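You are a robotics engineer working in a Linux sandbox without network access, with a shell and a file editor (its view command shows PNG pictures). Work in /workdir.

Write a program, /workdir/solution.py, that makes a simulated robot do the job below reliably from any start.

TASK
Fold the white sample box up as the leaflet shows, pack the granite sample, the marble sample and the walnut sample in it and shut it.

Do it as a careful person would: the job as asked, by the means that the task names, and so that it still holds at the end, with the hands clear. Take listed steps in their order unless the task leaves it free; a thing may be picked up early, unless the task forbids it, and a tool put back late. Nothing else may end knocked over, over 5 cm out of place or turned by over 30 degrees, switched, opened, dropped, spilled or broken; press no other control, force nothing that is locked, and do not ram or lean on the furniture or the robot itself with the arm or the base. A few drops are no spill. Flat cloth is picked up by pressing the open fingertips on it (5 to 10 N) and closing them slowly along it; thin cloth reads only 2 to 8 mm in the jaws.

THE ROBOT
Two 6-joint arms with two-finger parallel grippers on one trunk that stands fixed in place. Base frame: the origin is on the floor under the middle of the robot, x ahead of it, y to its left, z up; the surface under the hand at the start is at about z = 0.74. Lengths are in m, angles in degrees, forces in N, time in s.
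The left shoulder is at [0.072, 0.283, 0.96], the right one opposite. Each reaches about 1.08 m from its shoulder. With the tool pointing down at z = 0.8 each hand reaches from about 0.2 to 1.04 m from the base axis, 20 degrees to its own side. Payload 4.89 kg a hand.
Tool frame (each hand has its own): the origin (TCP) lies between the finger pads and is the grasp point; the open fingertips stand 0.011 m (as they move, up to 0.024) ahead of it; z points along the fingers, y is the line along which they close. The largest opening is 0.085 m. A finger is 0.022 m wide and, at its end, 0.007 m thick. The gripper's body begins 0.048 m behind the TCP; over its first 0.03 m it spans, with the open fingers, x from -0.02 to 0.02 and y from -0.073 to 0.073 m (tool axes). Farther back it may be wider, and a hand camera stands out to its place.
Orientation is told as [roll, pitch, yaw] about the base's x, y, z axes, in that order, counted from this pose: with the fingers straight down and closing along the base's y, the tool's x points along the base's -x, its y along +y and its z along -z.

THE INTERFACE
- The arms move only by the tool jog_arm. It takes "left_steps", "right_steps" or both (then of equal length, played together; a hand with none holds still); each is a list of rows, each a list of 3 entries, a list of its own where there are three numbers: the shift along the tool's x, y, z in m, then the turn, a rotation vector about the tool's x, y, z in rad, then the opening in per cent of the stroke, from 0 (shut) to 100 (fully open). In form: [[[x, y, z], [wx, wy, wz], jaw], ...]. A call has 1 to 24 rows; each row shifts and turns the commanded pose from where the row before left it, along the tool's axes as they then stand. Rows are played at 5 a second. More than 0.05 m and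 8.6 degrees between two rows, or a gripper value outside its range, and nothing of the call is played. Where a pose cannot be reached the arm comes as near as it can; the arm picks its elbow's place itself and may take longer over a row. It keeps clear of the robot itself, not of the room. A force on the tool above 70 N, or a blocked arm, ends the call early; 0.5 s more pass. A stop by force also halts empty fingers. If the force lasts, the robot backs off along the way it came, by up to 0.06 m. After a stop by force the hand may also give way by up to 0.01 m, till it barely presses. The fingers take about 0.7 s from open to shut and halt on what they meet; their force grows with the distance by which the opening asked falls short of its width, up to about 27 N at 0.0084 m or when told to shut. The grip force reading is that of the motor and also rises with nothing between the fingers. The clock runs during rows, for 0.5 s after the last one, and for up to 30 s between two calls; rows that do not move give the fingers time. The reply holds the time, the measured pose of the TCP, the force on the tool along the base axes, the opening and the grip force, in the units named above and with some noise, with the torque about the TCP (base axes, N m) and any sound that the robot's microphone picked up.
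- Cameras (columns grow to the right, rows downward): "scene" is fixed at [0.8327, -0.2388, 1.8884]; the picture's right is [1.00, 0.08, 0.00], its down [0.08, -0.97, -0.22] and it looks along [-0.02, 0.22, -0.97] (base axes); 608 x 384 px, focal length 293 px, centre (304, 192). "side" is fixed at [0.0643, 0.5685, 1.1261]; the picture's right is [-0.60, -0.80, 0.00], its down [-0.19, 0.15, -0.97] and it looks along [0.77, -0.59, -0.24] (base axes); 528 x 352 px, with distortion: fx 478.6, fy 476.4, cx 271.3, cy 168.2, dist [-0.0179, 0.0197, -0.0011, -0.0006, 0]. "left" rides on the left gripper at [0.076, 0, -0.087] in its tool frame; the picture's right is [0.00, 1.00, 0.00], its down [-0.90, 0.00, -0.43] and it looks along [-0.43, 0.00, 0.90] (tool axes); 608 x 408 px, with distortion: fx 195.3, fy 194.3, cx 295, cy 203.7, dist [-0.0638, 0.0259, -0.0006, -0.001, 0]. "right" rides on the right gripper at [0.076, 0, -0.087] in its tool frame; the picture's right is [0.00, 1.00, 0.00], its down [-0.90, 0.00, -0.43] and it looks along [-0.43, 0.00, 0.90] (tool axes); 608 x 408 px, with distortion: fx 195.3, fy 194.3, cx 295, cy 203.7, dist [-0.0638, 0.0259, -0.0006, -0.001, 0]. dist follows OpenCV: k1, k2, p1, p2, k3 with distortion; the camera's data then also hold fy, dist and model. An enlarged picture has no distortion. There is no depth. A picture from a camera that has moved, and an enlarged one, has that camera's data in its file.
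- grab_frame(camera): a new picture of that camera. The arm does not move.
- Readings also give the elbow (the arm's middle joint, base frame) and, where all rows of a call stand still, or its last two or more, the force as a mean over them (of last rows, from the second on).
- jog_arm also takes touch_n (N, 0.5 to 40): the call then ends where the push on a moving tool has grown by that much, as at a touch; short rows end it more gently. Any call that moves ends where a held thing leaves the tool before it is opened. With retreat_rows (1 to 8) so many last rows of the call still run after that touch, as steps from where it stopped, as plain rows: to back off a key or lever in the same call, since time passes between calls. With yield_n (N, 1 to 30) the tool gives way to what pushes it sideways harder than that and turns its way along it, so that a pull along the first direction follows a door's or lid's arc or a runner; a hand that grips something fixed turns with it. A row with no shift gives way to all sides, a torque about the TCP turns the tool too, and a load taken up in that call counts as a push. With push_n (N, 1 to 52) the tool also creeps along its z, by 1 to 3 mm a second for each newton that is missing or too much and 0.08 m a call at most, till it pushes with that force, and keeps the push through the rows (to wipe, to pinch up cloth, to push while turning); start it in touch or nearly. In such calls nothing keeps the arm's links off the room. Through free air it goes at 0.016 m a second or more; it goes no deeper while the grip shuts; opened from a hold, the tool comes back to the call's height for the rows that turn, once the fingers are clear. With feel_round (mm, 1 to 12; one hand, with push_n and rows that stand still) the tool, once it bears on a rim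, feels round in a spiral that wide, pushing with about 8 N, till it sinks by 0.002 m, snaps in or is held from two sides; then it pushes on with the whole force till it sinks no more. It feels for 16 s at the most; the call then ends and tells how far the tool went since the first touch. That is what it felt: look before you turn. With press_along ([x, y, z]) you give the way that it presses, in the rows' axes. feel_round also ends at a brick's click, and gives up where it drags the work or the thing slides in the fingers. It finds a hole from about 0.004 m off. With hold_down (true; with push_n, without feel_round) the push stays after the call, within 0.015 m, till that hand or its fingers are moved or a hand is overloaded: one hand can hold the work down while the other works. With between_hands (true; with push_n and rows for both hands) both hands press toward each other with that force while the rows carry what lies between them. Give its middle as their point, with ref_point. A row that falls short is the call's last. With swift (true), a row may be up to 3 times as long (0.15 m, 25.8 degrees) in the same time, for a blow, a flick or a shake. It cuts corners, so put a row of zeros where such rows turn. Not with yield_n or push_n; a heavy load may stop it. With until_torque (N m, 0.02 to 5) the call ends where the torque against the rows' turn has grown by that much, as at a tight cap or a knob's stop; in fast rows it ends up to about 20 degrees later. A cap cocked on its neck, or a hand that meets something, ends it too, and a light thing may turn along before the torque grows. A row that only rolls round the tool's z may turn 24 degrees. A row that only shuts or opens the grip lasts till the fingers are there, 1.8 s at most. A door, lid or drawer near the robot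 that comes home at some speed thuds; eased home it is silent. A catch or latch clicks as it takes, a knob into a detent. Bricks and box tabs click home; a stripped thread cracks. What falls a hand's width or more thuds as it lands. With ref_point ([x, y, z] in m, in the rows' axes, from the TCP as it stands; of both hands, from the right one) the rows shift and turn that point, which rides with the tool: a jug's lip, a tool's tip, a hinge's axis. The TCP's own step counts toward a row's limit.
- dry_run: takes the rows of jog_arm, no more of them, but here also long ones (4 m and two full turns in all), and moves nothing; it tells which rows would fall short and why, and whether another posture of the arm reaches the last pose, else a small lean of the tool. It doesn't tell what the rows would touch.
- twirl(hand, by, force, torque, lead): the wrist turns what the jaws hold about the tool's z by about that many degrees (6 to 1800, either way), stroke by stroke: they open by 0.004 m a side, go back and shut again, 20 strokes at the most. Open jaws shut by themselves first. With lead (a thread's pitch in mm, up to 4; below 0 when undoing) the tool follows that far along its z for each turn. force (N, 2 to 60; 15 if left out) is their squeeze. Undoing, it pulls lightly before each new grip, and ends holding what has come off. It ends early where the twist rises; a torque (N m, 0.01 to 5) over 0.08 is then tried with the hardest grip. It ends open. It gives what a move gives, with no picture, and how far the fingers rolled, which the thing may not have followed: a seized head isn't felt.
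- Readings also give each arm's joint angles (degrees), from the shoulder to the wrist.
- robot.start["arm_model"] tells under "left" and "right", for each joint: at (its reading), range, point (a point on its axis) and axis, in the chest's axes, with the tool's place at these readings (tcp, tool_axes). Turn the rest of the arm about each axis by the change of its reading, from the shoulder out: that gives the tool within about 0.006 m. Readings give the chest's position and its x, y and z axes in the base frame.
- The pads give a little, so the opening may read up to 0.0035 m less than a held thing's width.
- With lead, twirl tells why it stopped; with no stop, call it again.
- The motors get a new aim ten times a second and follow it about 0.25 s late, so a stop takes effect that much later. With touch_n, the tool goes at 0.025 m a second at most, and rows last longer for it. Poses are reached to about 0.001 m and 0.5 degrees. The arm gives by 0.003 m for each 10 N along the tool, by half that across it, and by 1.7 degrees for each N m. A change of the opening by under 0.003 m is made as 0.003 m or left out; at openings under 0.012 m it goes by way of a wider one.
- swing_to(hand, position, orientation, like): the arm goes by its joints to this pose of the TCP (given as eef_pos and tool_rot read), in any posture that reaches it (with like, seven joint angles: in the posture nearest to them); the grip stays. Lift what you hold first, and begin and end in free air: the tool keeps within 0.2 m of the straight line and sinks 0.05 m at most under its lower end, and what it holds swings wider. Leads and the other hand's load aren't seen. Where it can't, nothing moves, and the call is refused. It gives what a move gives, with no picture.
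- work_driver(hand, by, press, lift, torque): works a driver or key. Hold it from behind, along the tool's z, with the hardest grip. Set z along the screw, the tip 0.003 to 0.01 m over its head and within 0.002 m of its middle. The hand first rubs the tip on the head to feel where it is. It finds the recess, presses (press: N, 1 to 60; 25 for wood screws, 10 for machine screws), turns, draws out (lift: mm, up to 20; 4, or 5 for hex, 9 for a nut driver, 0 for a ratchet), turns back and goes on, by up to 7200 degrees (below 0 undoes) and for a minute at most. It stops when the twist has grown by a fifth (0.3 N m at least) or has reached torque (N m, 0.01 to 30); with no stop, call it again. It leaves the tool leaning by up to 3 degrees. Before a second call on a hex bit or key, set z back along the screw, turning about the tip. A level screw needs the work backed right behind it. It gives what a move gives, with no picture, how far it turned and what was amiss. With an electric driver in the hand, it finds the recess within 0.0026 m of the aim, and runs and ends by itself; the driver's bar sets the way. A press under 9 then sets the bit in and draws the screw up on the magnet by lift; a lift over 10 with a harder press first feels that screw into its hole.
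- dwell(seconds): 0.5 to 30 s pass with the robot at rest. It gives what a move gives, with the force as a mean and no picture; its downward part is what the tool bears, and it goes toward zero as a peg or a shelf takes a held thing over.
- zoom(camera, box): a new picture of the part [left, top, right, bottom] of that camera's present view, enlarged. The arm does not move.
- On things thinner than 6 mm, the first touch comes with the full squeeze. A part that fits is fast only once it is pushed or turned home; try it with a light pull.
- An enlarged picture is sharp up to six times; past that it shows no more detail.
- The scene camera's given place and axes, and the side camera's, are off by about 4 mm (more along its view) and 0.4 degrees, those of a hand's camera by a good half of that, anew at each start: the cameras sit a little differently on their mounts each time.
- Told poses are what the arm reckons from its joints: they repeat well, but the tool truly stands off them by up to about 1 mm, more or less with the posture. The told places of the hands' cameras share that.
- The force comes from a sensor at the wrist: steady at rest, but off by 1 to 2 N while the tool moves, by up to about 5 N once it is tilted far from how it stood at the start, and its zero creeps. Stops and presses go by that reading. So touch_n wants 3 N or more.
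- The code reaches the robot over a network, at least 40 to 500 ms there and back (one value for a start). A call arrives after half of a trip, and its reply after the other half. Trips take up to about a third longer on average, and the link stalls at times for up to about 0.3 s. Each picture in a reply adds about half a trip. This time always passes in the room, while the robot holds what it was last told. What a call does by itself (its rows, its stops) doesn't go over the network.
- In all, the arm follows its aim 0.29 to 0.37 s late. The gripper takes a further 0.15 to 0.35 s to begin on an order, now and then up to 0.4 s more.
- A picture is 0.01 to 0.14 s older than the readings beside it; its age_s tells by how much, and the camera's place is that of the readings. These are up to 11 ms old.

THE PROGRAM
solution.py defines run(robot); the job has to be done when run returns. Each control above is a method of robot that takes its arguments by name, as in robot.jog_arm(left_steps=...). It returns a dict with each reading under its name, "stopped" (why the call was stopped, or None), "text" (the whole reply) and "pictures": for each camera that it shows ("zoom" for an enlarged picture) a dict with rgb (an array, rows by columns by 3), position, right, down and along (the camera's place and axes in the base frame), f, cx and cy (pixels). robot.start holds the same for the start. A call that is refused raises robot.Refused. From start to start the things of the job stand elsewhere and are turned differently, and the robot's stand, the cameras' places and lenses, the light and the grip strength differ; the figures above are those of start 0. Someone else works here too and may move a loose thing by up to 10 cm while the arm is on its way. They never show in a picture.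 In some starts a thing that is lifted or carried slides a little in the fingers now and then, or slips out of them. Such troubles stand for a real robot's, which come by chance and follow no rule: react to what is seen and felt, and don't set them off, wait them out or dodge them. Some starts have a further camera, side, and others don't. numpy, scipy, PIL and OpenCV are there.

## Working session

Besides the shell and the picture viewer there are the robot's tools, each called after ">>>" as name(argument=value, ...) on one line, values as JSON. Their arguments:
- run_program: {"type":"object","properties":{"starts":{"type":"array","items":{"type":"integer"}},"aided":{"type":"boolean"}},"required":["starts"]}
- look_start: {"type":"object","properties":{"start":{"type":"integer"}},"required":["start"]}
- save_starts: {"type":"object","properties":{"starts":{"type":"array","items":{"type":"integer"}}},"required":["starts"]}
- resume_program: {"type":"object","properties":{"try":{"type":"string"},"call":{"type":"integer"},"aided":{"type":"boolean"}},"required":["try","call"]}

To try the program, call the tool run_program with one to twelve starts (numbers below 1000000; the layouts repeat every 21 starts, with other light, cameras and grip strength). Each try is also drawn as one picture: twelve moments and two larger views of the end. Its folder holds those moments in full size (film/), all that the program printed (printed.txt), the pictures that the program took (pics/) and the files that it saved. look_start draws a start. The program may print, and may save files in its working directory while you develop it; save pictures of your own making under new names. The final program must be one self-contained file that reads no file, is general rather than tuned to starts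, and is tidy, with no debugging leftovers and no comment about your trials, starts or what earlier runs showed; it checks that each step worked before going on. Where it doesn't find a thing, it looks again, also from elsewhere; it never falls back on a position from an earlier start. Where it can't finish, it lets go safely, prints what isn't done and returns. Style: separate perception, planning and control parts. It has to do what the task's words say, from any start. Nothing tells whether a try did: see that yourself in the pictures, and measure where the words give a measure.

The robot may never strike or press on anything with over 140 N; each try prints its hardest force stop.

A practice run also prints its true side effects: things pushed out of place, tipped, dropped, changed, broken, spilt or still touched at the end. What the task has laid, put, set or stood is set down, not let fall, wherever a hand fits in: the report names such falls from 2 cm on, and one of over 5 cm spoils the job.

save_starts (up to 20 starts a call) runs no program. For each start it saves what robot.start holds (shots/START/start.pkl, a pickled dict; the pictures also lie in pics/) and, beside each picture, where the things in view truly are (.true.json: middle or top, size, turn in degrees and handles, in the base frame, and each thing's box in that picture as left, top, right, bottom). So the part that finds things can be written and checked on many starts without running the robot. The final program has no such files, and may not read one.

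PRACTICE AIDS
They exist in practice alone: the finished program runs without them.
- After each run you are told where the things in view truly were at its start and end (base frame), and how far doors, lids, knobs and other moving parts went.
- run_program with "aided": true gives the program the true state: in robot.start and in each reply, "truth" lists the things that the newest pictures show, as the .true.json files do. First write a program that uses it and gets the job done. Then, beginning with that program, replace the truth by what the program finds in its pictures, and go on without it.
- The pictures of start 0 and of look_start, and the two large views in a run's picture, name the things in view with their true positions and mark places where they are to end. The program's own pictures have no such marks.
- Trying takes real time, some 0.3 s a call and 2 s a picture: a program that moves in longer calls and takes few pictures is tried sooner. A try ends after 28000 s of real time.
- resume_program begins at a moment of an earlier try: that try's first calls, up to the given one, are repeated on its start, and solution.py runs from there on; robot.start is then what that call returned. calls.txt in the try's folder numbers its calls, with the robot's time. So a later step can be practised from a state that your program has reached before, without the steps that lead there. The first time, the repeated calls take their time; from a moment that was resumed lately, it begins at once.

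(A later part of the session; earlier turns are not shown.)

>>> run_program(starts=[2,4,5,6,7,8,9,10,12,13,14,19], aided=true)

```text
start 2: the program ran to its end; ended at 860 s after 325 calls; force stops 0; side effects: none; picture: runs/046_start2/film.png
truly, at the start (base frame, m): white sample box middle [0.814, -0.198, 0.741], turned -171.0 degrees; granite sample middle [0.692, 0.131, 0.75], turned 146.0 degrees; white sample box inside top [0.815, -0.2, 0.743], turned -171.0 degrees; marble sample middle [0.974, 0.199, 0.75], turned -53.0 degrees; walnut sample middle [0.985, 0.042, 0.75], turned 130.0 degrees; white sample box right side middle [0.698, -0.216, 0.741], turned to 0.0 degrees (shut 90.0, open 0.0); white sample box right back ear middle [0.717, -0.338, 0.741], turned to 0.0 degrees (shut 90.0, open 0.0); white sample box right front ear middle [0.678, -0.093, 0.741], turned to 0.0 degrees (shut 90.0, open 0.0); white sample box right lid wing middle [0.745, -0.456, 0.741], turned to 0.0 degrees (shut 90.0, open 0.0); white sample box back wall middle [0.834, -0.32, 0.741], turned to -0.0 degrees (shut 90.0, open 0.0); white sample box front wall middle [0.795, -0.076, 0.741], turned to -0.0 degrees (shut 90.0, open 0.0); white sample box inner wall middle [0.788, -0.028, 0.741], turned to 0.0 degrees (shut 90.0, open 0.0); white sample box wall top middle [0.792, -0.052, 0.741], turned to 0.0 degrees (shut 90.0, open 0.0)
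truly, at the end (base frame, m): white sample box middle [0.727, -0.167, 0.741], turned 84.0 degrees; granite sample middle [0.755, -0.19, 0.753], turned 84.0 degrees; white sample box inside top [0.725, -0.167, 0.743], turned 84.0 degrees; marble sample middle [0.766, -0.125, 0.753], turned -96.0 degrees; walnut sample middle [0.676, -0.15, 0.753], turned -7.0 degrees; white sample box left back ear middle [0.621, -0.227, 0.763], turned to 89.5 degrees (shut 90.0, open 0.0)
truly, parts that move: white sample box right side turns from 90 (shut) to 0 (open) degrees: 0 at the start, 0 to 139.8 on the way, 89.5 at the end; white sample box right back ear turns from 90 (shut) to 0 (open) degrees: 0 at the start, -11.6 to 146.1 on the way, 89.5 at the end; white sample box right front ear turns from 90 (shut) to 0 (open) degrees: 0 at the start, -11.6 to 145 on the way, 89.5 at the end; white sample box right lid wing turns from 90 (shut) to 0 (open) degrees: 0 at the start, 0 to 141.7 on the way, 87.4 at the end; white sample box back wall turns from 90 (shut) to 0 (open) degrees: -0 at the start, -1.9 to 90.6 on the way, 89.6 at the end; white sample box front wall turns from 90 (shut) to 0 (open) degrees: -0 at the start, -0.1 to 90.7 on the way, 89.4 at the end; white sample box inner wall turns from 90 (shut) to 0 (open) degrees: 0 at the start, 0 to 110.1 on the way, 99.3 at the end; white sample box wall top turns from 90 (shut) to 0 (open) degrees: 0 at the start, -0.1 to 98.3 on the way, 79.6 at the end

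start 4: the program ran to its end; ended at 940 s after 330 calls; force stops 0; side effects: none; picture: runs/046_start4/film.png
truly, at the start (base frame, m): white sample box middle [0.807, -0.224, 0.741], turned 150.0 degrees; granite sample middle [0.818, 0.231, 0.75], turned -43.0 degrees; white sample box inside top [0.806, -0.225, 0.743], turned 150.0 degrees; marble sample middle [0.791, 0.068, 0.75], turned -15.0 degrees; walnut sample middle [0.919, 0.037, 0.75], turned -166.0 degrees; white sample box right lid wing middle [0.591, -0.38, 0.741], turned to 0.0 degrees (shut 90.0, open 0.0); white sample box right back ear middle [0.644, -0.271, 0.741], turned to 0.0 degrees (shut 90.0, open 0.0); white sample box lid middle [0.686, -0.432, 0.741], turned to 0.0 degrees (shut 90.0, open 0.0); white sample box back wall middle [0.745, -0.33, 0.741], turned to -0.0 degrees (shut 90.0, open 0.0); white sample box right side middle [0.705, -0.164, 0.741], turned to 0.0 degrees (shut 90.0, open 0.0); white sample box lid flap middle [0.629, -0.531, 0.741], turned to 0.0 degrees (shut 90.0, open 0.0); white sample box left lid wing middle [0.779, -0.489, 0.741], turned to 0.0 degrees (shut 90.0, open 0.0); white sample box left back ear middle [0.848, -0.389, 0.741], turned to 0.0 degrees (shut 90.0, open 0.0); white sample box left side middle [0.909, -0.283, 0.741], turned to 0.0 degrees (shut 90.0, open 0.0); white sample box right front ear middle [0.768, -0.056, 0.741], turned to 0.0 degrees (shut 90.0, open 0.0); white sample box front wall middle [0.869, -0.117, 0.741], turned to -0.0 degrees (shut 90.0, open 0.0)
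truly, at the end (base frame, m): white sample box middle [0.767, -0.168, 0.741], turned 82.0 degrees; granite sample middle [0.793, -0.19, 0.753], turned -97.0 degrees; white sample box inside top [0.765, -0.168, 0.743], turned 82.0 degrees; marble sample middle [0.807, -0.125, 0.753], turned 84.0 degrees; walnut sample middle [0.718, -0.148, 0.753], turned 173.0 degrees
truly, parts that move: white sample box right lid wing turns from 90 (shut) to 0 (open) degrees: 0 at the start, 0 to 144.6 on the way, 87.5 at the end; white sample box right back ear turns from 90 (shut) to 0 (open) degrees: 0 at the start, -18.1 to 146.5 on the way, 89.4 at the end; white sample box lid turns from 90 (shut) to 0 (open) degrees: 0 at the start, -3.9 to 92.5 on the way, 92.5 at the end; white sample box back wall turns from 90 (shut) to 0 (open) degrees: -0 at the start, -1.9 to 90.6 on the way, 87.9 at the end; white sample box right side turns from 90 (shut) to 0 (open) degrees: 0 at the start, -1.4 to 142.3 on the way, 90 at the end; white sample box lid flap turns from 90 (shut) to 0 (open) degrees: 0 at the start, 0 to 142.5 on the way, 87.2 at the end; white sample box left lid wing turns from 90 (shut) to 0 (open) degrees: 0 at the start, -0.7 to 145 on the way, 87.6 at the end; white sample box left back ear turns from 90 (shut) to 0 (open) degrees: 0 at the start, -24.6 to 144.6 on the way, 89.4 at the end

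start 5: the program ran to its end; ended at 867 s after 322 calls; force stops 0; side effects: none; picture: runs/046_start5/film.png
truly, at the start (base frame, m): white sample box middle [0.813, -0.177, 0.741], turned -179.0 degrees; granite sample middle [0.743, 0.199, 0.75], turned -125.0 degrees; white sample box inside top [0.813, -0.179, 0.743], turned -179.0 degrees; marble sample middle [0.848, 0.154, 0.75], turned -177.0 degrees; walnut sample middle [1.019, 0.129, 0.75], turned -128.0 degrees; white sample box right back ear middle [0.697, -0.301, 0.741], turned to 0.0 degrees (shut 90.0, open 0.0); white sample box right side middle [0.695, -0.178, 0.741], turned to 0.0 degrees (shut 90.0, open 0.0); white sample box right lid wing middle [0.707, -0.422, 0.741], turned to 0.0 degrees (shut 90.0, open 0.0); white sample box back wall middle [0.815, -0.3, 0.741], turned to -0.0 degrees (shut 90.0, open 0.0); white sample box right front ear middle [0.694, -0.053, 0.741], turned to 0.0 degrees (shut 90.0, open 0.0); white sample box lid middle [0.816, -0.418, 0.741], turned to 0.0 degrees (shut 90.0, open 0.0); white sample box front wall middle [0.812, -0.054, 0.741], turned to -0.0 degrees (shut 90.0, open 0.0); white sample box wall top middle [0.812, -0.029, 0.741], turned to 0.0 degrees (shut 90.0, open 0.0); white sample box inner wall middle [0.811, -0.004, 0.741], turned to 0.0 degrees (shut 90.0, open 0.0); white sample box left back ear middle [0.933, -0.298, 0.741], turned to 0.0 degrees (shut 90.0, open 0.0); white sample box left side middle [0.932, -0.176, 0.741], turned to 0.0 degrees (shut 90.0, open 0.0)
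truly, at the end (base frame, m): white sample box middle [0.771, -0.173, 0.741], turned 82.0 degrees; granite sample middle [0.796, -0.201, 0.753], turned -98.0 degrees; white sample box inside top [0.769, -0.173, 0.743], turned 82.0 degrees; marble sample middle [0.811, -0.134, 0.753], turned -96.0 degrees; walnut sample middle [0.721, -0.153, 0.753], turned 172.0 degrees
truly, parts that move: white sample box right back ear turns from 90 (shut) to 0 (open) degrees: 0 at the start, -16.9 to 145.2 on the way, 89.5 at the end; white sample box right side turns from 90 (shut) to 0 (open) degrees: 0 at the start, 0 to 141.9 on the way, 90 at the end; white sample box right lid wing turns from 90 (shut) to 0 (open) degrees: 0 at the start, -1.3 to 144.3 on the way, 87.5 at the end; white sample box back wall turns from 90 (shut) to 0 (open) degrees: -0 at the start, -1.7 to 90.6 on the way, 89.2 at the end; white sample box right front ear turns from 90 (shut) to 0 (open) degrees: 0 at the start, -16.9 to 145.6 on the way, 89.6 at the end; white sample box lid turns from 90 (shut) to 0 (open) degrees: 0 at the start, -4.1 to 91.8 on the way, 91.7 at the end; white sample box front wall turns from 90 (shut) to 0 (open) degrees: -0 at the start, -0.9 to 90.8 on the way, 89.4 at the end; white sample box wall top turns from 90 (shut) to 0 (open) degrees: 0 at the start, 0 to 98.2 on the way, 80.5 at the end

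start 6: the program ran to its end; ended at 864 s after 313 calls; force stops 0; side effects: none; picture: runs/046_start6/film.png
truly, at the start (base frame, m): white sample box middle [0.785, -0.009, 0.741], turned 156.0 degrees; granite sample middle [0.672, 0.248, 0.75], turned -157.0 degrees; white sample box inside top [0.784, -0.01, 0.743], turned 156.0 degrees; marble sample middle [0.786, 0.291, 0.75], turned -79.0 degrees; walnut sample middle [0.988, 0.239, 0.75], turned 126.0 degrees; white sample box right lid wing middle [0.584, -0.186, 0.741], turned to 0.0 degrees (shut 90.0, open 0.0); white sample box right back ear middle [0.626, -0.071, 0.741], turned to 0.0 degrees (shut 90.0, open 0.0); white sample box lid middle [0.685, -0.228, 0.741], turned to 0.0 degrees (shut 90.0, open 0.0); white sample box lid flap middle [0.638, -0.332, 0.741], turned to 0.0 degrees (shut 90.0, open 0.0); white sample box right front ear middle [0.729, 0.154, 0.741], turned to 0.0 degrees (shut 90.0, open 0.0); white sample box back wall middle [0.733, -0.121, 0.741], turned to -0.0 degrees (shut 90.0, open 0.0); white sample box right side middle [0.677, 0.04, 0.741], turned to 0.0 degrees (shut 90.0, open 0.0); white sample box left lid wing middle [0.782, -0.276, 0.741], turned to 0.0 degrees (shut 90.0, open 0.0); white sample box inner wall middle [0.856, 0.148, 0.741], turned to 0.0 degrees (shut 90.0, open 0.0); white sample box wall top middle [0.846, 0.126, 0.741], turned to 0.0 degrees (shut 90.0, open 0.0); white sample box left back ear middle [0.841, -0.169, 0.741], turned to 0.0 degrees (shut 90.0, open 0.0)
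truly, at the end (base frame, m): white sample box middle [0.72, -0.174, 0.741], turned 82.0 degrees; granite sample middle [0.744, -0.204, 0.753], turned -99.0 degrees; white sample box inside top [0.718, -0.174, 0.743], turned 82.0 degrees; marble sample middle [0.757, -0.134, 0.753], turned -98.0 degrees; walnut sample middle [0.67, -0.157, 0.753], turned -8.0 degrees; white sample box left back ear middle [0.612, -0.231, 0.763], turned to 89.5 degrees (shut 90.0, open 0.0)
truly, parts that move: white sample box right lid wing turns from 90 (shut) to 0 (open) degrees: 0 at the start, 0 to 144.3 on the way, 87.5 at the end; white sample box right back ear turns from 90 (shut) to 0 (open) degrees: 0 at the start, -16.4 to 145.4 on the way, 89.5 at the end; white sample box lid turns from 90 (shut) to 0 (open) degrees: 0 at the start, -4.2 to 91.6 on the way, 91.6 at the end; white sample box lid flap turns from 90 (shut) to 0 (open) degrees: 0 at the start, 0 to 146.2 on the way, 88.5 at the end; white sample box right front ear turns from 90 (shut) to 0 (open) degrees: 0 at the start, -16.4 to 145.4 on the way, 89.5 at the end; white sample box back wall turns from 90 (shut) to 0 (open) degrees: -0 at the start, -1.4 to 90.6 on the way, 89.3 at the end; white sample box right side turns from 90 (shut) to 0 (open) degrees: 0 at the start, 0 to 141.7 on the way, 89.7 at the end; white sample box left lid wing turns from 90 (shut) to 0 (open) degrees: 0 at the start, -0.7 to 145 on the way, 87.5 at the end

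start 7: the program ran to its end; ended at 919 s after 343 calls; force stops 0; side effects: none; picture: runs/046_start7/film.png
truly, at the start (base frame, m): white sample box middle [0.767, -0.224, 0.741], turned 147.0 degrees; granite sample middle [0.731, 0.086, 0.75], turned -41.0 degrees; white sample box inside top [0.766, -0.226, 0.743], turned 147.0 degrees; marble sample middle [1.0, 0.019, 0.75], turned 55.0 degrees; walnut sample middle [0.878, 0.024, 0.75], turned 115.0 degrees; white sample box lid middle [0.637, -0.428, 0.741], turned to 0.0 degrees (shut 90.0, open 0.0); white sample box right lid wing middle [0.543, -0.371, 0.741], turned to 0.0 degrees (shut 90.0, open 0.0); white sample box back wall middle [0.7, -0.328, 0.741], turned to -0.0 degrees (shut 90.0, open 0.0); white sample box lid flap middle [0.575, -0.523, 0.741], turned to 0.0 degrees (shut 90.0, open 0.0); white sample box right back ear middle [0.601, -0.264, 0.741], turned to 0.0 degrees (shut 90.0, open 0.0); white sample box left lid wing middle [0.727, -0.489, 0.741], turned to 0.0 degrees (shut 90.0, open 0.0); white sample box left back ear middle [0.8, -0.391, 0.741], turned to 0.0 degrees (shut 90.0, open 0.0); white sample box right side middle [0.667, -0.161, 0.741], turned to 0.0 degrees (shut 90.0, open 0.0); white sample box right front ear middle [0.735, -0.055, 0.741], turned to 0.0 degrees (shut 90.0, open 0.0); white sample box left side middle [0.866, -0.288, 0.741], turned to 0.0 degrees (shut 90.0, open 0.0); white sample box inner wall middle [0.86, -0.079, 0.741], turned to 0.0 degrees (shut 90.0, open 0.0)
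truly, at the end (base frame, m): white sample box middle [0.718, -0.173, 0.741], turned 82.0 degrees; granite sample middle [0.743, -0.199, 0.753], turned -98.0 degrees; white sample box inside top [0.716, -0.173, 0.743], turned 82.0 degrees; marble sample middle [0.757, -0.134, 0.753], turned 84.0 degrees; walnut sample middle [0.668, -0.154, 0.753], turned -8.0 degrees; white sample box left back ear middle [0.61, -0.231, 0.763], turned to 89.5 degrees (shut 90.0, open 0.0)
truly, parts that move: white sample box lid turns from 90 (shut) to 0 (open) degrees: 0 at the start, -3.8 to 91.3 on the way, 91.3 at the end; white sample box right lid wing turns from 90 (shut) to 0 (open) degrees: 0 at the start, 0 to 142.1 on the way, 87.4 at the end; white sample box back wall turns from 90 (shut) to 0 (open) degrees: -0 at the start, -1.8 to 90.6 on the way, 89.5 at the end; white sample box lid flap turns from 90 (shut) to 0 (open) degrees: 0 at the start, 0 to 145.7 on the way, 88.8 at the end; white sample box right back ear turns from 90 (shut) to 0 (open) degrees: 0 at the start, -10 to 145.5 on the way, 89.5 at the end; white sample box left lid wing turns from 90 (shut) to 0 (open) degrees: 0 at the start, -0.8 to 144 on the way, 87.5 at the end; white sample box left back ear turns from 90 (shut) to 0 (open) degrees: 0 at the start, -23.9 to 144.9 on the way, 89.5 at the end; white sample box right side turns from 90 (shut) to 0 (open) degrees: 0 at the start, -1 to 139.2 on the way, 89.1 at the end

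start 8: the program ran to its end; ended at 956 s after 320 calls; force stops 0; side effects: none; picture: runs/046_start8/film.png
truly, at the start (base frame, m): white sample box middle [0.805, -0.282, 0.741], turned -154.0 degrees; granite sample middle [0.863, 0.018, 0.75], turned 38.0 degrees; white sample box inside top [0.806, -0.283, 0.743], turned -154.0 degrees; marble sample middle [0.873, 0.203, 0.75], turned 70.0 degrees; walnut sample middle [0.997, 0.064, 0.75], turned 170.0 degrees; white sample box right front ear middle [0.644, -0.22, 0.741], turned to 0.0 degrees (shut 90.0, open 0.0); white sample box right side middle [0.699, -0.333, 0.741], turned to 0.0 degrees (shut 90.0, open 0.0); white sample box right back ear middle [0.752, -0.443, 0.741], turned to 0.0 degrees (shut 90.0, open 0.0); white sample box front wall middle [0.752, -0.17, 0.741], turned to -0.0 degrees (shut 90.0, open 0.0); white sample box wall top middle [0.741, -0.148, 0.741], turned to 0.0 degrees (shut 90.0, open 0.0); white sample box inner wall middle [0.73, -0.126, 0.741], turned to 0.0 degrees (shut 90.0, open 0.0); white sample box back wall middle [0.858, -0.393, 0.741], turned to -0.0 degrees (shut 90.0, open 0.0); white sample box right lid wing middle [0.813, -0.549, 0.741], turned to 0.0 degrees (shut 90.0, open 0.0); white sample box left front ear middle [0.857, -0.117, 0.741], turned to 0.0 degrees (shut 90.0, open 0.0)
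truly, at the end (base frame, m): white sample box middle [0.721, -0.17, 0.741], turned 82.0 degrees; granite sample middle [0.749, -0.195, 0.753], turned 83.0 degrees; white sample box inside top [0.719, -0.17, 0.743], turned 82.0 degrees; marble sample middle [0.758, -0.128, 0.753], turned 83.0 degrees; walnut sample middle [0.673, -0.152, 0.753], turned 173.0 degrees; white sample box left back ear middle [0.614, -0.229, 0.763], turned to 89.5 degrees (shut 90.0, open 0.0)
truly, parts that move: white sample box right front ear turns from 90 (shut) to 0 (open) degrees: 0 at the start, -17 to 144.8 on the way, 89.6 at the end; white sample box right side turns from 90 (shut) to 0 (open) degrees: 0 at the start, -0.5 to 142 on the way, 89.9 at the end; white sample box right back ear turns from 90 (shut) to 0 (open) degrees: 0 at the start, -17 to 146.1 on the way, 89.5 at the end; white sample box front wall turns from 90 (shut) to 0 (open) degrees: -0 at the start, -0.1 to 90.8 on the way, 89.4 at the end; white sample box wall top turns from 90 (shut) to 0 (open) degrees: 0 at the start, -0.1 to 98.2 on the way, 80.1 at the end; white sample box inner wall turns from 90 (shut) to 0 (open) degrees: 0 at the start, 0 to 111.7 on the way, 98.8 at the end; white sample box back wall turns from 90 (shut) to 0 (open) degrees: -0 at the start, -2 to 90.6 on the way, 89 at the end; white sample box right lid wing turns from 90 (shut) to 0 (open) degrees: 0 at the start, 0 to 144.4 on the way, 87.5 at the end

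start 9: the program ran to its end; ended at 858 s after 316 calls; force stops 0; side effects: none; picture: runs/046_start9/film.png
truly, at the start (base frame, m): white sample box middle [0.778, -0.201, 0.741], turned 178.0 degrees; granite sample middle [0.66, 0.168, 0.75], turned -73.0 degrees; white sample box inside top [0.778, -0.202, 0.743], turned 178.0 degrees; marble sample middle [0.778, 0.126, 0.75], turned 118.0 degrees; walnut sample middle [0.931, 0.078, 0.75], turned 153.0 degrees; white sample box right back ear middle [0.655, -0.318, 0.741], turned to 0.0 degrees (shut 90.0, open 0.0); white sample box right side middle [0.66, -0.196, 0.741], turned to 0.0 degrees (shut 90.0, open 0.0); white sample box back wall middle [0.773, -0.324, 0.741], turned to -0.0 degrees (shut 90.0, open 0.0); white sample box right lid wing middle [0.659, -0.44, 0.741], turned to 0.0 degrees (shut 90.0, open 0.0); white sample box right front ear middle [0.665, -0.071, 0.741], turned to 0.0 degrees (shut 90.0, open 0.0); white sample box lid middle [0.768, -0.442, 0.741], turned to 0.0 degrees (shut 90.0, open 0.0); white sample box front wall middle [0.783, -0.078, 0.741], turned to -0.0 degrees (shut 90.0, open 0.0); white sample box wall top middle [0.784, -0.053, 0.741], turned to 0.0 degrees (shut 90.0, open 0.0); white sample box left back ear middle [0.89, -0.328, 0.741], turned to 0.0 degrees (shut 90.0, open 0.0); white sample box left side middle [0.896, -0.206, 0.741], turned to 0.0 degrees (shut 90.0, open 0.0); white sample box inner wall middle [0.785, -0.028, 0.741], turned to 0.0 degrees (shut 90.0, open 0.0)
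truly, at the end (base frame, m): white sample box middle [0.718, -0.173, 0.741], turned 81.0 degrees; granite sample middle [0.745, -0.201, 0.753], turned -99.0 degrees; white sample box inside top [0.716, -0.173, 0.743], turned 81.0 degrees; marble sample middle [0.757, -0.135, 0.753], turned 83.0 degrees; walnut sample middle [0.667, -0.158, 0.753], turned -8.0 degrees; white sample box left back ear middle [0.61, -0.23, 0.763], turned to 89.5 degrees (shut 90.0, open 0.0); white sample box left lid wing middle [0.701, -0.265, 0.767], turned to 87.6 degrees (shut 90.0, open 0.0)
truly, parts that move: white sample box right back ear turns from 90 (shut) to 0 (open) degrees: 0 at the start, -17.6 to 145.6 on the way, 89.5 at the end; white sample box right side turns from 90 (shut) to 0 (open) degrees: 0 at the start, -1.3 to 142.2 on the way, 89.2 at the end; white sample box back wall turns from 90 (shut) to 0 (open) degrees: -0 at the start, -1.7 to 90.6 on the way, 89.7 at the end; white sample box right lid wing turns from 90 (shut) to 0 (open) degrees: 0 at the start, 0 to 143.9 on the way, 87.4 at the end; white sample box right front ear turns from 90 (shut) to 0 (open) degrees: 0 at the start, -17.6 to 145.9 on the way, 89.5 at the end; white sample box lid turns from 90 (shut) to 0 (open) degrees: 0 at the start, -3.9 to 90.8 on the way, 90.8 at the end; white sample box front wall turns from 90 (shut) to 0 (open) degrees: -0 at the start, -0.4 to 90.8 on the way, 89.5 at the end; white sample box wall top turns from 90 (shut) to 0 (open) degrees: 0 at the start, -0.1 to 98 on the way, 78.2 at the end

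start 10: the program ran to its end; ended at 884 s after 308 calls; force stops 0; side effects: none; picture: runs/046_start10/film.png
truly, at the start (base frame, m): white sample box middle [0.832, -0.105, 0.741], turned -179.0 degrees; granite sample middle [0.682, 0.089, 0.75], turned -164.0 degrees; white sample box inside top [0.832, -0.107, 0.743], turned -179.0 degrees; marble sample middle [0.802, 0.189, 0.75], turned -17.0 degrees; walnut sample middle [0.917, 0.185, 0.75], turned 68.0 degrees; white sample box right back ear middle [0.716, -0.23, 0.741], turned to 0.0 degrees (shut 90.0, open 0.0); white sample box right side middle [0.713, -0.107, 0.741], turned to 0.0 degrees (shut 90.0, open 0.0); white sample box right lid wing middle [0.727, -0.351, 0.741], turned to 0.0 degrees (shut 90.0, open 0.0); white sample box right front ear middle [0.712, 0.018, 0.741], turned to 0.0 degrees (shut 90.0, open 0.0); white sample box back wall middle [0.833, -0.229, 0.741], turned to -0.0 degrees (shut 90.0, open 0.0); white sample box lid middle [0.835, -0.347, 0.741], turned to 0.0 degrees (shut 90.0, open 0.0)
truly, at the end (base frame, m): white sample box middle [0.719, -0.174, 0.741], turned 81.0 degrees; granite sample middle [0.741, -0.204, 0.753], turned -99.0 degrees; white sample box inside top [0.718, -0.174, 0.743], turned 81.0 degrees; marble sample middle [0.76, -0.134, 0.753], turned 82.0 degrees; walnut sample middle [0.67, -0.157, 0.753], turned -8.0 degrees; white sample box left back ear middle [0.611, -0.231, 0.763], turned to 89.5 degrees (shut 90.0, open 0.0)
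truly, parts that move: white sample box right back ear turns from 90 (shut) to 0 (open) degrees: 0 at the start, -17.3 to 145.6 on the way, 89.5 at the end; white sample box right side turns from 90 (shut) to 0 (open) degrees: 0 at the start, 0 to 142.1 on the way, 89.8 at the end; white sample box right lid wing turns from 90 (shut) to 0 (open) degrees: 0 at the start, 0 to 144 on the way, 87.5 at the end; white sample box right front ear turns from 90 (shut) to 0 (open) degrees: 0 at the start, -17.3 to 145.9 on the way, 89.5 at the end; white sample box back wall turns from 90 (shut) to 0 (open) degrees: -0 at the start, -1.3 to 90.6 on the way, 89.5 at the end; white sample box lid turns from 90 (shut) to 0 (open) degrees: 0 at the start, -3.5 to 91.4 on the way, 91.4 at the end; white sample box inner wall turns from 90 (shut) to 0 (open) degrees: 0 at the start, 0 to 110.5 on the way, 98.5 at the end; white sample box wall top turns from 90 (shut) to 0 (open) degrees: 0 at the start, -0.1 to 98.3 on the way, 80.5 at the end

start 12: the program ran to its end; ended at 892 s after 319 calls; force stops 0; side effects: none; picture: runs/046_start12/film.png
truly, at the start (base frame, m): white sample box middle [0.742, -0.22, 0.741], turned -173.0 degrees; granite sample middle [0.722, 0.05, 0.75], turned 149.0 degrees; white sample box inside top [0.742, -0.222, 0.743], turned -173.0 degrees; marble sample middle [0.953, -0.018, 0.75], turned 87.0 degrees; walnut sample middle [0.839, 0.107, 0.75], turned -145.0 degrees; white sample box right back ear middle [0.64, -0.357, 0.741], turned to 0.0 degrees (shut 90.0, open 0.0); white sample box right side middle [0.625, -0.235, 0.741], turned to 0.0 degrees (shut 90.0, open 0.0); white sample box back wall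 middle [0.757, -0.342, 0.741], turned to -0.0 degrees (shut 90.0, open 0.0); white sample box inner wall middle [0.72, -0.049, 0.741], turned to 0.0 degrees (shut 90.0, open 0.0); white sample box right front ear middle [0.609, -0.111, 0.741], turned to 0.0 degrees (shut 90.0, open 0.0); white sample box right lid wing middle [0.665, -0.476, 0.741], turned to 0.0 degrees (shut 90.0, open 0.0); white sample box wall top middle [0.723, -0.073, 0.741], turned to 0.0 degrees (shut 90.0, open 0.0); white sample box lid middle [0.772, -0.459, 0.741], turned to 0.0 degrees (shut 90.0, open 0.0); white sample box front wall middle [0.726, -0.098, 0.741], turned to -0.0 degrees (shut 90.0, open 0.0); white sample box left back ear middle [0.874, -0.327, 0.741], turned to 0.0 degrees (shut 90.0, open 0.0); white sample box left side middle [0.859, -0.205, 0.741], turned to 0.0 degrees (shut 90.0, open 0.0)
truly, at the end (base frame, m): white sample box middle [0.721, -0.171, 0.741], turned 82.0 degrees; granite sample middle [0.749, -0.198, 0.753], turned 82.0 degrees; white sample box inside top [0.719, -0.171, 0.743], turned 82.0 degrees; marble sample middle [0.758, -0.129, 0.753], turned 83.0 degrees; walnut sample middle [0.671, -0.153, 0.753], turned 172.0 degrees; white sample box left back ear middle [0.613, -0.23, 0.763], turned to 89.5 degrees (shut 90.0, open 0.0)
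truly, parts that move: white sample box right back ear turns from 90 (shut) to 0 (open) degrees: 0 at the start, -14.4 to 145.9 on the way, 89.5 at the end; white sample box right side turns from 90 (shut) to 0 (open) degrees: 0 at the start, 0 to 141.2 on the way, 89.3 at the end; white sample box back wall turns from 90 (shut) to 0 (open) degrees: -0 at the start, -1.7 to 90.6 on the way, 89.1 at the end; white sample box inner wall turns from 90 (shut) to 0 (open) degrees: 0 at the start, 0 to 110.2 on the way, 98.8 at the end; white sample box right front ear turns from 90 (shut) to 0 (open) degrees: 0 at the start, -14.4 to 145.6 on the way, 89.5 at the end; white sample box right lid wing turns from 90 (shut) to 0 (open) degrees: 0 at the start, 0 to 143.7 on the way, 87.4 at the end; white sample box wall top turns from 90 (shut) to 0 (open) degrees: 0 at the start, 0 to 98.2 on the way, 80.1 at the end; white sample box lid turns from 90 (shut) to 0 (open) degrees: 0 at the start, -3.7 to 91.9 on the way, 91.9 at the end

start 13: the program ran to its end; ended at 979 s after 364 calls; force stops 1, the hardest at 70 N; side effects: none; picture: runs/046_start13/film.png
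truly, at the start (base frame, m): white sample box middle [0.813, -0.255, 0.741], turned 158.0 degrees; granite sample middle [0.915, 0.069, 0.75], turned 6.0 degrees; white sample box inside top [0.812, -0.257, 0.743], turned 158.0 degrees; marble sample middle [1.035, -0.047, 0.75], turned -176.0 degrees; walnut sample middle [0.821, 0.056, 0.75], turned -169.0 degrees; white sample box right back ear middle [0.658, -0.324, 0.741], turned to 0.0 degrees (shut 90.0, open 0.0); white sample box right lid wing middle [0.62, -0.441, 0.741], turned to 0.0 degrees (shut 90.0, open 0.0); white sample box back wall middle [0.767, -0.369, 0.741], turned to -0.0 degrees (shut 90.0, open 0.0); white sample box lid middle [0.722, -0.479, 0.741], turned to 0.0 degrees (shut 90.0, open 0.0); white sample box right side middle [0.703, -0.211, 0.741], turned to 0.0 degrees (shut 90.0, open 0.0); white sample box right front ear middle [0.751, -0.095, 0.741], turned to 0.0 degrees (shut 90.0, open 0.0); white sample box lid flap middle [0.68, -0.584, 0.741], turned to 0.0 degrees (shut 90.0, open 0.0); white sample box left lid wing middle [0.822, -0.522, 0.741], turned to 0.0 degrees (shut 90.0, open 0.0); white sample box left back ear middle [0.876, -0.413, 0.741], turned to 0.0 degrees (shut 90.0, open 0.0); white sample box left side middle [0.922, -0.299, 0.741], turned to 0.0 degrees (shut 90.0, open 0.0); white sample box inner wall middle [0.878, -0.095, 0.741], turned to 0.0 degrees (shut 90.0, open 0.0)
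truly, at the end (base frame, m): white sample box middle [0.721, -0.172, 0.741], turned 82.0 degrees; granite sample middle [0.75, -0.199, 0.753], turned 83.0 degrees; white sample box inside top [0.719, -0.171, 0.743], turned 82.0 degrees; marble sample middle [0.755, -0.131, 0.753], turned -98.0 degrees; walnut sample middle [0.671, -0.155, 0.753], turned 172.0 degrees; white sample box left back ear middle [0.613, -0.23, 0.763], turned to 89.5 degrees (shut 90.0, open 0.0)
truly, parts that move: white sample box right back ear turns from 90 (shut) to 0 (open) degrees: 0 at the start, -15.1 to 144.9 on the way, 89.5 at the end; white sample box right lid wing turns from 90 (shut) to 0 (open) degrees: 0 at the start, 0 to 144.1 on the way, 87.4 at the end; white sample box back wall turns from 90 (shut) to 0 (open) degrees: -0 at the start, -1.8 to 90.6 on the way, 89.4 at the end; white sample box lid turns from 90 (shut) to 0 (open) degrees: 0 at the start, -4.4 to 91.3 on the way, 91.3 at the end; white sample box right side turns from 90 (shut) to 0 (open) degrees: 0 at the start, -1.1 to 141.6 on the way, 89.3 at the end; white sample box right front ear turns from 90 (shut) to 0 (open) degrees: 0 at the start, -15.2 to 145.3 on the way, 89.5 at the end; white sample box lid flap turns from 90 (shut) to 0 (open) degrees: 0 at the start, 0 to 145.8 on the way, 88.8 at the end; white sample box left lid wing turns from 90 (shut) to 0 (open) degrees: 0 at the start, -0.4 to 145.3 on the way, 87.5 at the end

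start 14: the program ran to its end; ended at 855 s after 327 calls; force stops 0; side effects: none; picture: runs/046_start14/film.png
truly, at the start (base frame, m): white sample box middle [0.77, -0.273, 0.741], turned 167.0 degrees; granite sample middle [0.773, 0.212, 0.75], turned -178.0 degrees; white sample box inside top [0.77, -0.274, 0.743], turned 167.0 degrees; marble sample middle [0.7, 0.0, 0.75], turned -166.0 degrees; walnut sample middle [0.883, 0.036, 0.75], turned 176.0 degrees; white sample box right back ear middle [0.628, -0.366, 0.741], turned to 0.0 degrees (shut 90.0, open 0.0); white sample box back wall middle [0.743, -0.393, 0.741], turned to -0.0 degrees (shut 90.0, open 0.0); white sample box right side middle [0.655, -0.246, 0.741], turned to 0.0 degrees (shut 90.0, open 0.0); white sample box right lid wing middle [0.61, -0.487, 0.741], turned to 0.0 degrees (shut 90.0, open 0.0); white sample box lid middle [0.717, -0.508, 0.741], turned to 0.0 degrees (shut 90.0, open 0.0); white sample box left back ear middle [0.858, -0.418, 0.741], turned to 0.0 degrees (shut 90.0, open 0.0); white sample box left lid wing middle [0.822, -0.535, 0.741], turned to 0.0 degrees (shut 90.0, open 0.0); white sample box left side middle [0.886, -0.299, 0.741], turned to 0.0 degrees (shut 90.0, open 0.0); white sample box right front ear middle [0.683, -0.124, 0.741], turned to 0.0 degrees (shut 90.0, open 0.0); white sample box lid flap middle [0.692, -0.619, 0.741], turned to 0.0 degrees (shut 90.0, open 0.0); white sample box front wall middle [0.798, -0.152, 0.741], turned to -0.0 degrees (shut 90.0, open 0.0)
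truly, at the end (base frame, m): white sample box middle [0.717, -0.187, 0.741], turned 82.0 degrees; granite sample middle [0.741, -0.213, 0.753], turned -98.0 degrees; white sample box inside top [0.716, -0.186, 0.743], turned 82.0 degrees; marble sample middle [0.757, -0.145, 0.753], turned -96.0 degrees; walnut sample middle [0.668, -0.169, 0.753], turned 172.0 degrees; white sample box left back ear middle [0.61, -0.245, 0.763], turned to 89.5 degrees (shut 90.0, open 0.0); white sample box left lid wing middle [0.702, -0.278, 0.767], turned to 87.6 degrees (shut 90.0, open 0.0); white sample box left side middle [0.705, -0.282, 0.763], turned to 90.2 degrees (shut 90.0, open 0.0)
truly, parts that move: white sample box right back ear turns from 90 (shut) to 0 (open) degrees: 0 at the start, -13.8 to 145.5 on the way, 89.7 at the end; white sample box back wall turns from 90 (shut) to 0 (open) degrees: -0 at the start, -1.9 to 90.6 on the way, 89.3 at the end; white sample box right side turns from 90 (shut) to 0 (open) degrees: 0 at the start, 0 to 141 on the way, 89.1 at the end; white sample box right lid wing turns from 90 (shut) to 0 (open) degrees: 0 at the start, 0 to 144 on the way, 87.4 at the end; white sample box lid turns from 90 (shut) to 0 (open) degrees: 0 at the start, -4.1 to 91.4 on the way, 91.4 at the end; white sample box left back ear turns from 90 (shut) to 0 (open) degrees: 0 at the start, -24.5 to 144.8 on the way, 89.5 at the end; white sample box left lid wing turns from 90 (shut) to 0 (open) degrees: 0 at the start, -0.8 to 145.1 on the way, 87.6 at the end; white sample box left side turns from 90 (shut) to 0 (open) degrees: 0 at the start, -0.6 to 146.1 on the way, 90.2 at the end

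start 19: the program ran to its end; ended at 1066 s after 346 calls; force stops 0; side effects: none; picture: runs/046_start19/film.png
truly, at the start (base frame, m): white sample box middle [0.796, -0.124, 0.741], turned -171.0 degrees; granite sample middle [0.732, 0.122, 0.75], turned 160.0 degrees; white sample box inside top [0.797, -0.125, 0.743], turned -171.0 degrees; marble sample middle [0.925, 0.119, 0.75], turned 158.0 degrees; walnut sample middle [1.047, 0.215, 0.75], turned -117.0 degrees; white sample box right back ear middle [0.7, -0.264, 0.741], turned to 0.0 degrees (shut 90.0, open 0.0); white sample box right lid wing middle [0.728, -0.382, 0.741], turned to 0.0 degrees (shut 90.0, open 0.0); white sample box right side middle [0.68, -0.143, 0.741], turned to 0.0 degrees (shut 90.0, open 0.0); white sample box back wall middle [0.816, -0.245, 0.741], turned to -0.0 degrees (shut 90.0, open 0.0); white sample box inner wall middle [0.769, 0.047, 0.741], turned to 0.0 degrees (shut 90.0, open 0.0); white sample box lid middle [0.835, -0.362, 0.741], turned to 0.0 degrees (shut 90.0, open 0.0); white sample box wall top middle [0.773, 0.023, 0.741], turned to 0.0 degrees (shut 90.0, open 0.0); white sample box right front ear middle [0.66, -0.019, 0.741], turned to 0.0 degrees (shut 90.0, open 0.0); white sample box front wall middle [0.777, -0.002, 0.741], turned to -0.0 degrees (shut 90.0, open 0.0); white sample box lid flap middle [0.854, -0.474, 0.741], turned to 0.0 degrees (shut 90.0, open 0.0); white sample box left back ear middle [0.933, -0.226, 0.741], turned to 0.0 degrees (shut 90.0, open 0.0)
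truly, at the end (base frame, m): white sample box middle [0.762, -0.173, 0.741], turned 82.0 degrees; granite sample middle [0.786, -0.2, 0.753], turned -98.0 degrees; white sample box inside top [0.761, -0.173, 0.743], turned 82.0 degrees; marble sample middle [0.798, -0.133, 0.753], turned 82.0 degrees; walnut sample middle [0.71, -0.156, 0.753], turned 172.0 degrees
truly, parts that move: white sample box right back ear turns from 90 (shut) to 0 (open) degrees: 0 at the start, -15.4 to 145.4 on the way, 90.8 at the end; white sample box right lid wing turns from 90 (shut) to 0 (open) degrees: 0 at the start, 0 to 143.4 on the way, 87.4 at the end; white sample box right side turns from 90 (shut) to 0 (open) degrees: 0 at the start, -0.6 to 141.6 on the way, 89.2 at the end; white sample box back wall turns from 90 (shut) to 0 (open) degrees: -0 at the start, -1.9 to 90.6 on the way, 88.9 at the end; white sample box inner wall turns from 90 (shut) to 0 (open) degrees: 0 at the start, 0 to 110 on the way, 99.2 at the end; white sample box lid turns from 90 (shut) to 0 (open) degrees: 0 at the start, -3.7 to 92 on the way, 92 at the end; white sample box wall top turns from 90 (shut) to 0 (open) degrees: 0 at the start, -0.1 to 98.5 on the way, 79.7 at the end; white sample box right front ear turns from 90 (shut) to 0 (open) degrees: 0 at the start, -15.5 to 145.6 on the way, 89.5 at the end
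```

```bash
cd /workdir; cp -r src /tmp/src_046; for s in 2 4 5 6 7 8 9 10 12 13 14 19; do echo "--- $s"; grep -E "FAULT|Trying|NOTE|MOVED|JUMP|TILT|DRY|None|Not done|are packed|While|edge |\{'[a-z_]*': '" runs/046_start$s/log.txt | cut -c1-230; grep -m1 -E "^  box" runs/046_start$s/log.txt | cut -c1-100; done
```

```text
--- 2
  edge 601.1 -0.2
   NOTE 111 311.7 heard: click, click
   DRY left hand would fall short: row 1, 2, 3 (row 1: joint 3 at its end (1 is at the shoulder); short by 0.054 m and 10.0 degrees; no clear posture reaches
  samples 292 wal[868.  96.  40.] e[ 2.  4. -1.] ['MOVED walnut [-119.   50.    1.]']
  box 306 t=811.7 [ 723.1 -171.6   82.5] q0.67 err [ 2.1 -0.6  0.1]  {'wing_r': '63/84'}  
  box 323 t=854.6 [ 726.9 -166.2   83.6] q0.86 err [-0.1  0.8 -0.1] ear_br=90 ear_bl=90 back=90 lid=91 wing_r=87 wing_l=88 flap=89 {'wing_r': '63/87'}  
The samples are packed and the box is shut.
  box 17 t=32.9 [ 814.3 -197.8  189. ] q0.95 err [0.3 0.2 0.1]    
--- 4
  edge 649.2 -0.0
  box 25 t=52.8 [ 736.5 -237.1  175.6] q0.99 err [-0.5  1.9  0.4]    JUMP [22.3 12.9 -4.4]
  box 49 t=145.2 [ 713.9 -251.9  180.6] q0.96 err [-0.1  2.1  0.3] side_r=84 side_l=87 ear_fr=-7 ear_fl=-11 ear_br=-7 ear_bl=-11 {'ear_br': '-13/-7'}  
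   NOTE 104 322.5 heard: click, click
  box 211 t=649.2 [ 768.7 -168.4   82.2] q0.84 err [0.7 1.6 0.1] lid=-3 wing_l=86 {'wing_l': '75/86'}  
   DRY left hand would fall short: row 9 (row 9: joint 3 at its end (1 is at the shoulder); short by 0.012 m and 16.0 degrees; no clear posture reaches the l
   DRY right hand would fall short: row 1, 2, 3 (row 1: the arm would meet the robot's body; short by 0.098 m and 22.0 degrees; another posture of the arm re
FAULT 273 810.1 ['pack 1392', 'go 963', 'move 946', 'note 895'] {'left': (array([796.,  58., 827.]), array([-0.3,  0.3, -0.5]), 15.7), 'right': (array([ 500., -550., 1050.]), array([-0.2, -0.3, -0.3]), 84.8)}
Trying to pack the marble sample: the left hand lost what it held.
The samples are packed and the box is shut.
  box 18 t=36.6 [ 806.1 -224.   150.1] q0.96 err [-0.9 -0.   0.1]    
--- 5
  edge 651.7 -0.4
   NOTE 106 303.6 heard: click, click
   DRY left hand would fall short: row 9 (row 9: joint 3 at its end (1 is at the shoulder); short by 0.014 m and 21.0 degrees; no clear posture reaches the l
   DRY left hand would fall short: row 2, 3 (row 2: joint 3 at its end (1 is at the shoulder); short by 0.036 m and 0.0 degrees; no clear posture reaches the
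  samples 289 wal[926. 158. 142.] e[ 3. -1.  0.] ['MOVED walnut [-96.  30.   0.]']
  box 320 t=861.6 [ 772.5 -174.6   81.6] q0.84 err [ 1.5 -1.6 -0.4] ear_br=90 ear_bl=90 back=89 lid=92 wing_r=88 {'back': '103/89', 'lid': '77/92'}  
The samples are packed and the box is shut.
  box 17 t=32.9 [ 814.2 -177.2  180.6] q0.95 err [ 1.2 -0.2 -0.2]    
--- 6
  edge 600.3 -0.2
  box 24 t=49.6 [ 675.3 -232.8  178.4] q0.98 err [ 0.3  0.2 -0.1]    JUMP [10.9 17.2 -1.4]
   NOTE 107 310.3 heard: click, click
The samples are packed and the box is shut.
  box 17 t=32.0 [785.1  -9.1 155.5] q0.94 err [ 0.1 -0.1 -0.1]    
--- 7
  edge 600.7 -0.2
  box 25 t=50.5 [ 694.3 -235.3  174.1] q0.99 err [ 0.3 -1.3 -0.2]    JUMP [29.5 14.7 -5.7]
   NOTE 129 354.3 heard: click, click
   DRY left hand would fall short: row 1, 2, 3 (row 1: joint 3 at its end (1 is at the shoulder); short by 0.023 m and 1.0 degrees; no clear posture reaches 
  samples 296 wal[879.  23.  26.] e[ 1. -1.  1.] mar[944. 129. 145.] e[ 1. -1.  0.] ['MOVED marble [-57. 111.   0.]']
The samples are packed and the box is shut.
  box 18 t=34.8 [ 766.1 -224.9  147.5] q0.95 err [-0.9 -0.9  0.2]    
--- 8
  edge 599.3 -0.0
   NOTE 106 334.9 heard: click, click
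   DRY left hand would fall short: row 1, 2, 3 (row 1: joint 3 at its end (1 is at the shoulder); short by 0.087 m and 24.0 degrees; no clear posture reaches
  samples 287 wal[877. 113.  96.] e[-1.  1.  1.] ['MOVED walnut [-119.   48.   15.]']
  box 301 t=900.5 [ 722.2 -168.8   82.7] q0.71 err [1.2 1.2 0.4]  {'back': '20/29', 'lid': '13/5', 'wing_r': '65/86', 'wing_l': '76/86'}  
  box 318 t=948.5 [ 720.6 -168.4   82.6] q0.85 err [-0.4  1.6  0.1] ear_br=90 ear_bl=90 back=89 lid=92 flap=88 {'wing_r': '65/88', 'wing_l': '76/88'}  
The samples are packed and the box is shut.
  box 19 t=40.3 [ 804.7 -282.5  205.8] q0.95 err [-0.3 -0.5 -0. ]    
--- 9
  edge 599.2 -0.2
   NOTE 102 299.2 heard: click, click
   DRY left hand would fall short: row 1, 2, 3 (row 1: joint 3 at its end (1 is at the shoulder); short by 0.019 m and 5.0 degrees; no clear posture reaches 
  samples 283 wal[866. 104.  62.] e[ 0.  1. -1.] ['MOVED walnut [-65.  25.   0.]']
The samples are packed and the box is shut.
  box 17 t=33.2 [ 779.1 -200.8  177.4] q0.96 err [ 1.1  0.2 -0.4]    
--- 10
  edge 601.6 -0.4
   NOTE 103 319.0 heard: click, click
The samples are packed and the box is shut.
  box 17 t=34.6 [ 832.4 -105.6  181. ] q0.95 err [ 0.4 -0.6  0.1]    
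--- 12
  edge 600.6 -0.0
   NOTE 104 309.7 heard: click, click
   DRY left hand would fall short: row 2, 3 (row 2: joint 3 at its end (1 is at the shoulder); short by 0.022 m and 0.0 degrees; no clear posture reaches the
  samples 272 wal[839. 107. 126.] e[-0.  0.  1.] mar[890.   0.  -2.] e[1. 0. 1.] ['MOVED marble [-64.  18.   0.]']
  box 317 t=885.9 [ 721.7 -171.2   82.5] q0.84 err [ 0.7 -0.2  0. ] ear_br=90 ear_bl=90 back=89 lid=92 wing_r=87 {'back': '104/89', 'lid': '77/92'}  
The samples are packed and the box is shut.
  box 17 t=34.9 [ 742.2 -219.8  187.4] q0.95 err [0.2 0.2 0.1]    
--- 13
  edge 601.9 -0.4
  box 24 t=50.1 [ 691.7 -241.9  174.5] q0.98 err [-0.3  0.1 -0.3]    JUMP [26.6  8.1 -5.1]
  box 65 t=175.3 [ 665.  -251.   179.7] q0.95 err [ 0.   0.  -0.3] side_r=84 side_l=87 ear_fr=-3 ear_fl=-10 ear_br=-2 ear_bl=-11 {'ear_br': '-7/-2'}  
   NOTE 121 344.5 heard: click, click
   NOTE 121 344.5 stopped in row 6 (right hand): the force on the tool passed its limit at 70 N (the readings are from after the stop); the commanded pose is now the measured one
FAULT 122 345.8 ['roll_front_wall 1227', 'lock_tabs 1261', 'go 963', 'move 959'] {'left': (array([ 627., -156.,  782.]), array([0.3, 2.2, 3.3]), 10.4), 'right': (array([ 676., -298.,  770.]), array([ 0.2, -0.1,  1.5]), 0.0)}
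Trying to roll the front wall over: stopped in row 6 (right hand): the force on the tool passed its limit at 70 N (the readings are from after the stop); the commanded pose is now the measured one.
FAULT 273 782.8 ['pack 1391', 'take_sample 1379', 'ease 968'] {'left': (array([916.,  76., 777.]), array([-0.4,  0.4,  2.8]), 70.4), 'right': (array([ 500., -550., 1050.]), array([ 0.1, -0.5, -0.1]), 85.1)}
Trying to pack the granite sample: the left hand met something.
   NOTE 277 789.2 left hand out of reach, approached as far as the arm can: row 5 (row 5: joint 3 at its end (1 is at the shoulder); short by 0.011 m and 0.0 degrees)
  samples 284 wal[822.  56. 102.] e[1. 0. 1.] gra[964. 115.  98.] e[2. 0. 1.] mar[1037.  -49.   95.] e[ 2. -2.  1.] ['MOVED granite [47. 46.  1.]']
   DRY left hand would fall short: row 2 (row 2: joint 3 at its end (1 is at the shoulder); short by 0.013 m and 0.0 degrees; another posture of the arm reac
  samples 293 wal[822.  56. 102.] e[1. 0. 1.] gra[903. 136. 105.] e[2. 0. 0.] mar[1036.  -49.   94.] e[ 1. -2.  0.] ['MOVED granite [-61.  21.   8.]']
   DRY left hand would fall short: row 1, 2, 3 (row 1: joint 3 at its end (1 is at the shoulder); short by 0.153 m and 30.0 degrees; no clear posture reaches
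  samples 317 wal[822.  56. 102.] e[1. 0. 1.] mar[895. 157.  94.] e[2. 1. 0.] ['MOVED marble [-142. -157.    0.]']
The samples are packed and the box is shut.
  box 18 t=36.2 [ 812.9 -253.8  157.9] q0.95 err [-0.1  1.2 -0.1]    
--- 14
  edge 601.1 -0.2
   NOTE 104 298.6 heard: click, click
   DRY left hand would fall short: row 9 (row 9: joint 3 at its end (1 is at the shoulder); short by 0.003 m and 4.0 degrees; another posture of the arm reac
   DRY right hand would fall short: row 1, 2, 3 (row 1: the arm would meet the robot's body; short by 0.108 m and 25.0 degrees; another posture of the arm re
FAULT 270 742.4 ['pack 1391', 'take_sample 1380', 'grasp 984'] {'left': (array([697.,   4., 766.]), array([0.2, 0.5, 0.6]), 0.0), 'right': (array([ 500., -550., 1050.]), array([ 0.5, -0.4, -0.1]), 85.2)}
Trying to pack the marble sample: the left hand missed its grip.
  samples 280 wal[883.  36.  87.] e[0. 0. 1.] mar[643.  50. 106.] e[-2. -1.  1.] ['MOVED marble [-55.  51.   1.]']
The samples are packed and the box is shut.
  box 18 t=33.5 [ 770.7 -272.6  167.2] q0.96 err [0.7 0.4 0.1]    
--- 19
  edge 648.4 -0.2
   NOTE 110 358.4 heard: click, click
   DRY left hand would fall short: row 9 (row 9: joint 3 at its end (1 is at the shoulder); short by 0.013 m and 18.0 degrees; no clear posture reaches the l
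   DRY right hand would fall short: row 1, 2, 3 (row 1: the arm would meet the robot's body; short by 0.111 m and 25.0 degrees; another posture of the arm re
   DRY left hand would fall short: row 2, 3 (row 2: joint 3 at its end (1 is at the shoulder); short by 0.035 m and 0.0 degrees; no clear posture reaches the
  samples 295 wal[948. 234. 152.] e[-2. -2.  0.] ['MOVED walnut [-97.  21.  -1.]']
FAULT 303 954.1 ['pack 1392', 'go 963', 'move 946', 'note 895'] {'left': (array([849.,  79., 826.]), array([ 1.3, -1.5, -1.1]), 17.9), 'right': (array([ 500., -550., 1050.]), array([-0.9,  0. ,  0.5]), 85.1)}
Trying to pack the walnut sample: the left hand lost what it held.
  samples 313 wal[879. 115. 130.] e[-1. -2.  0.] ['MOVED walnut [ -70. -119.  -22.]']
The samples are packed and the box is shut.
  box 17 t=38.5 [ 795.2 -123.4  189.2] q0.96 err [-0.8  0.6 -0.1]    
```

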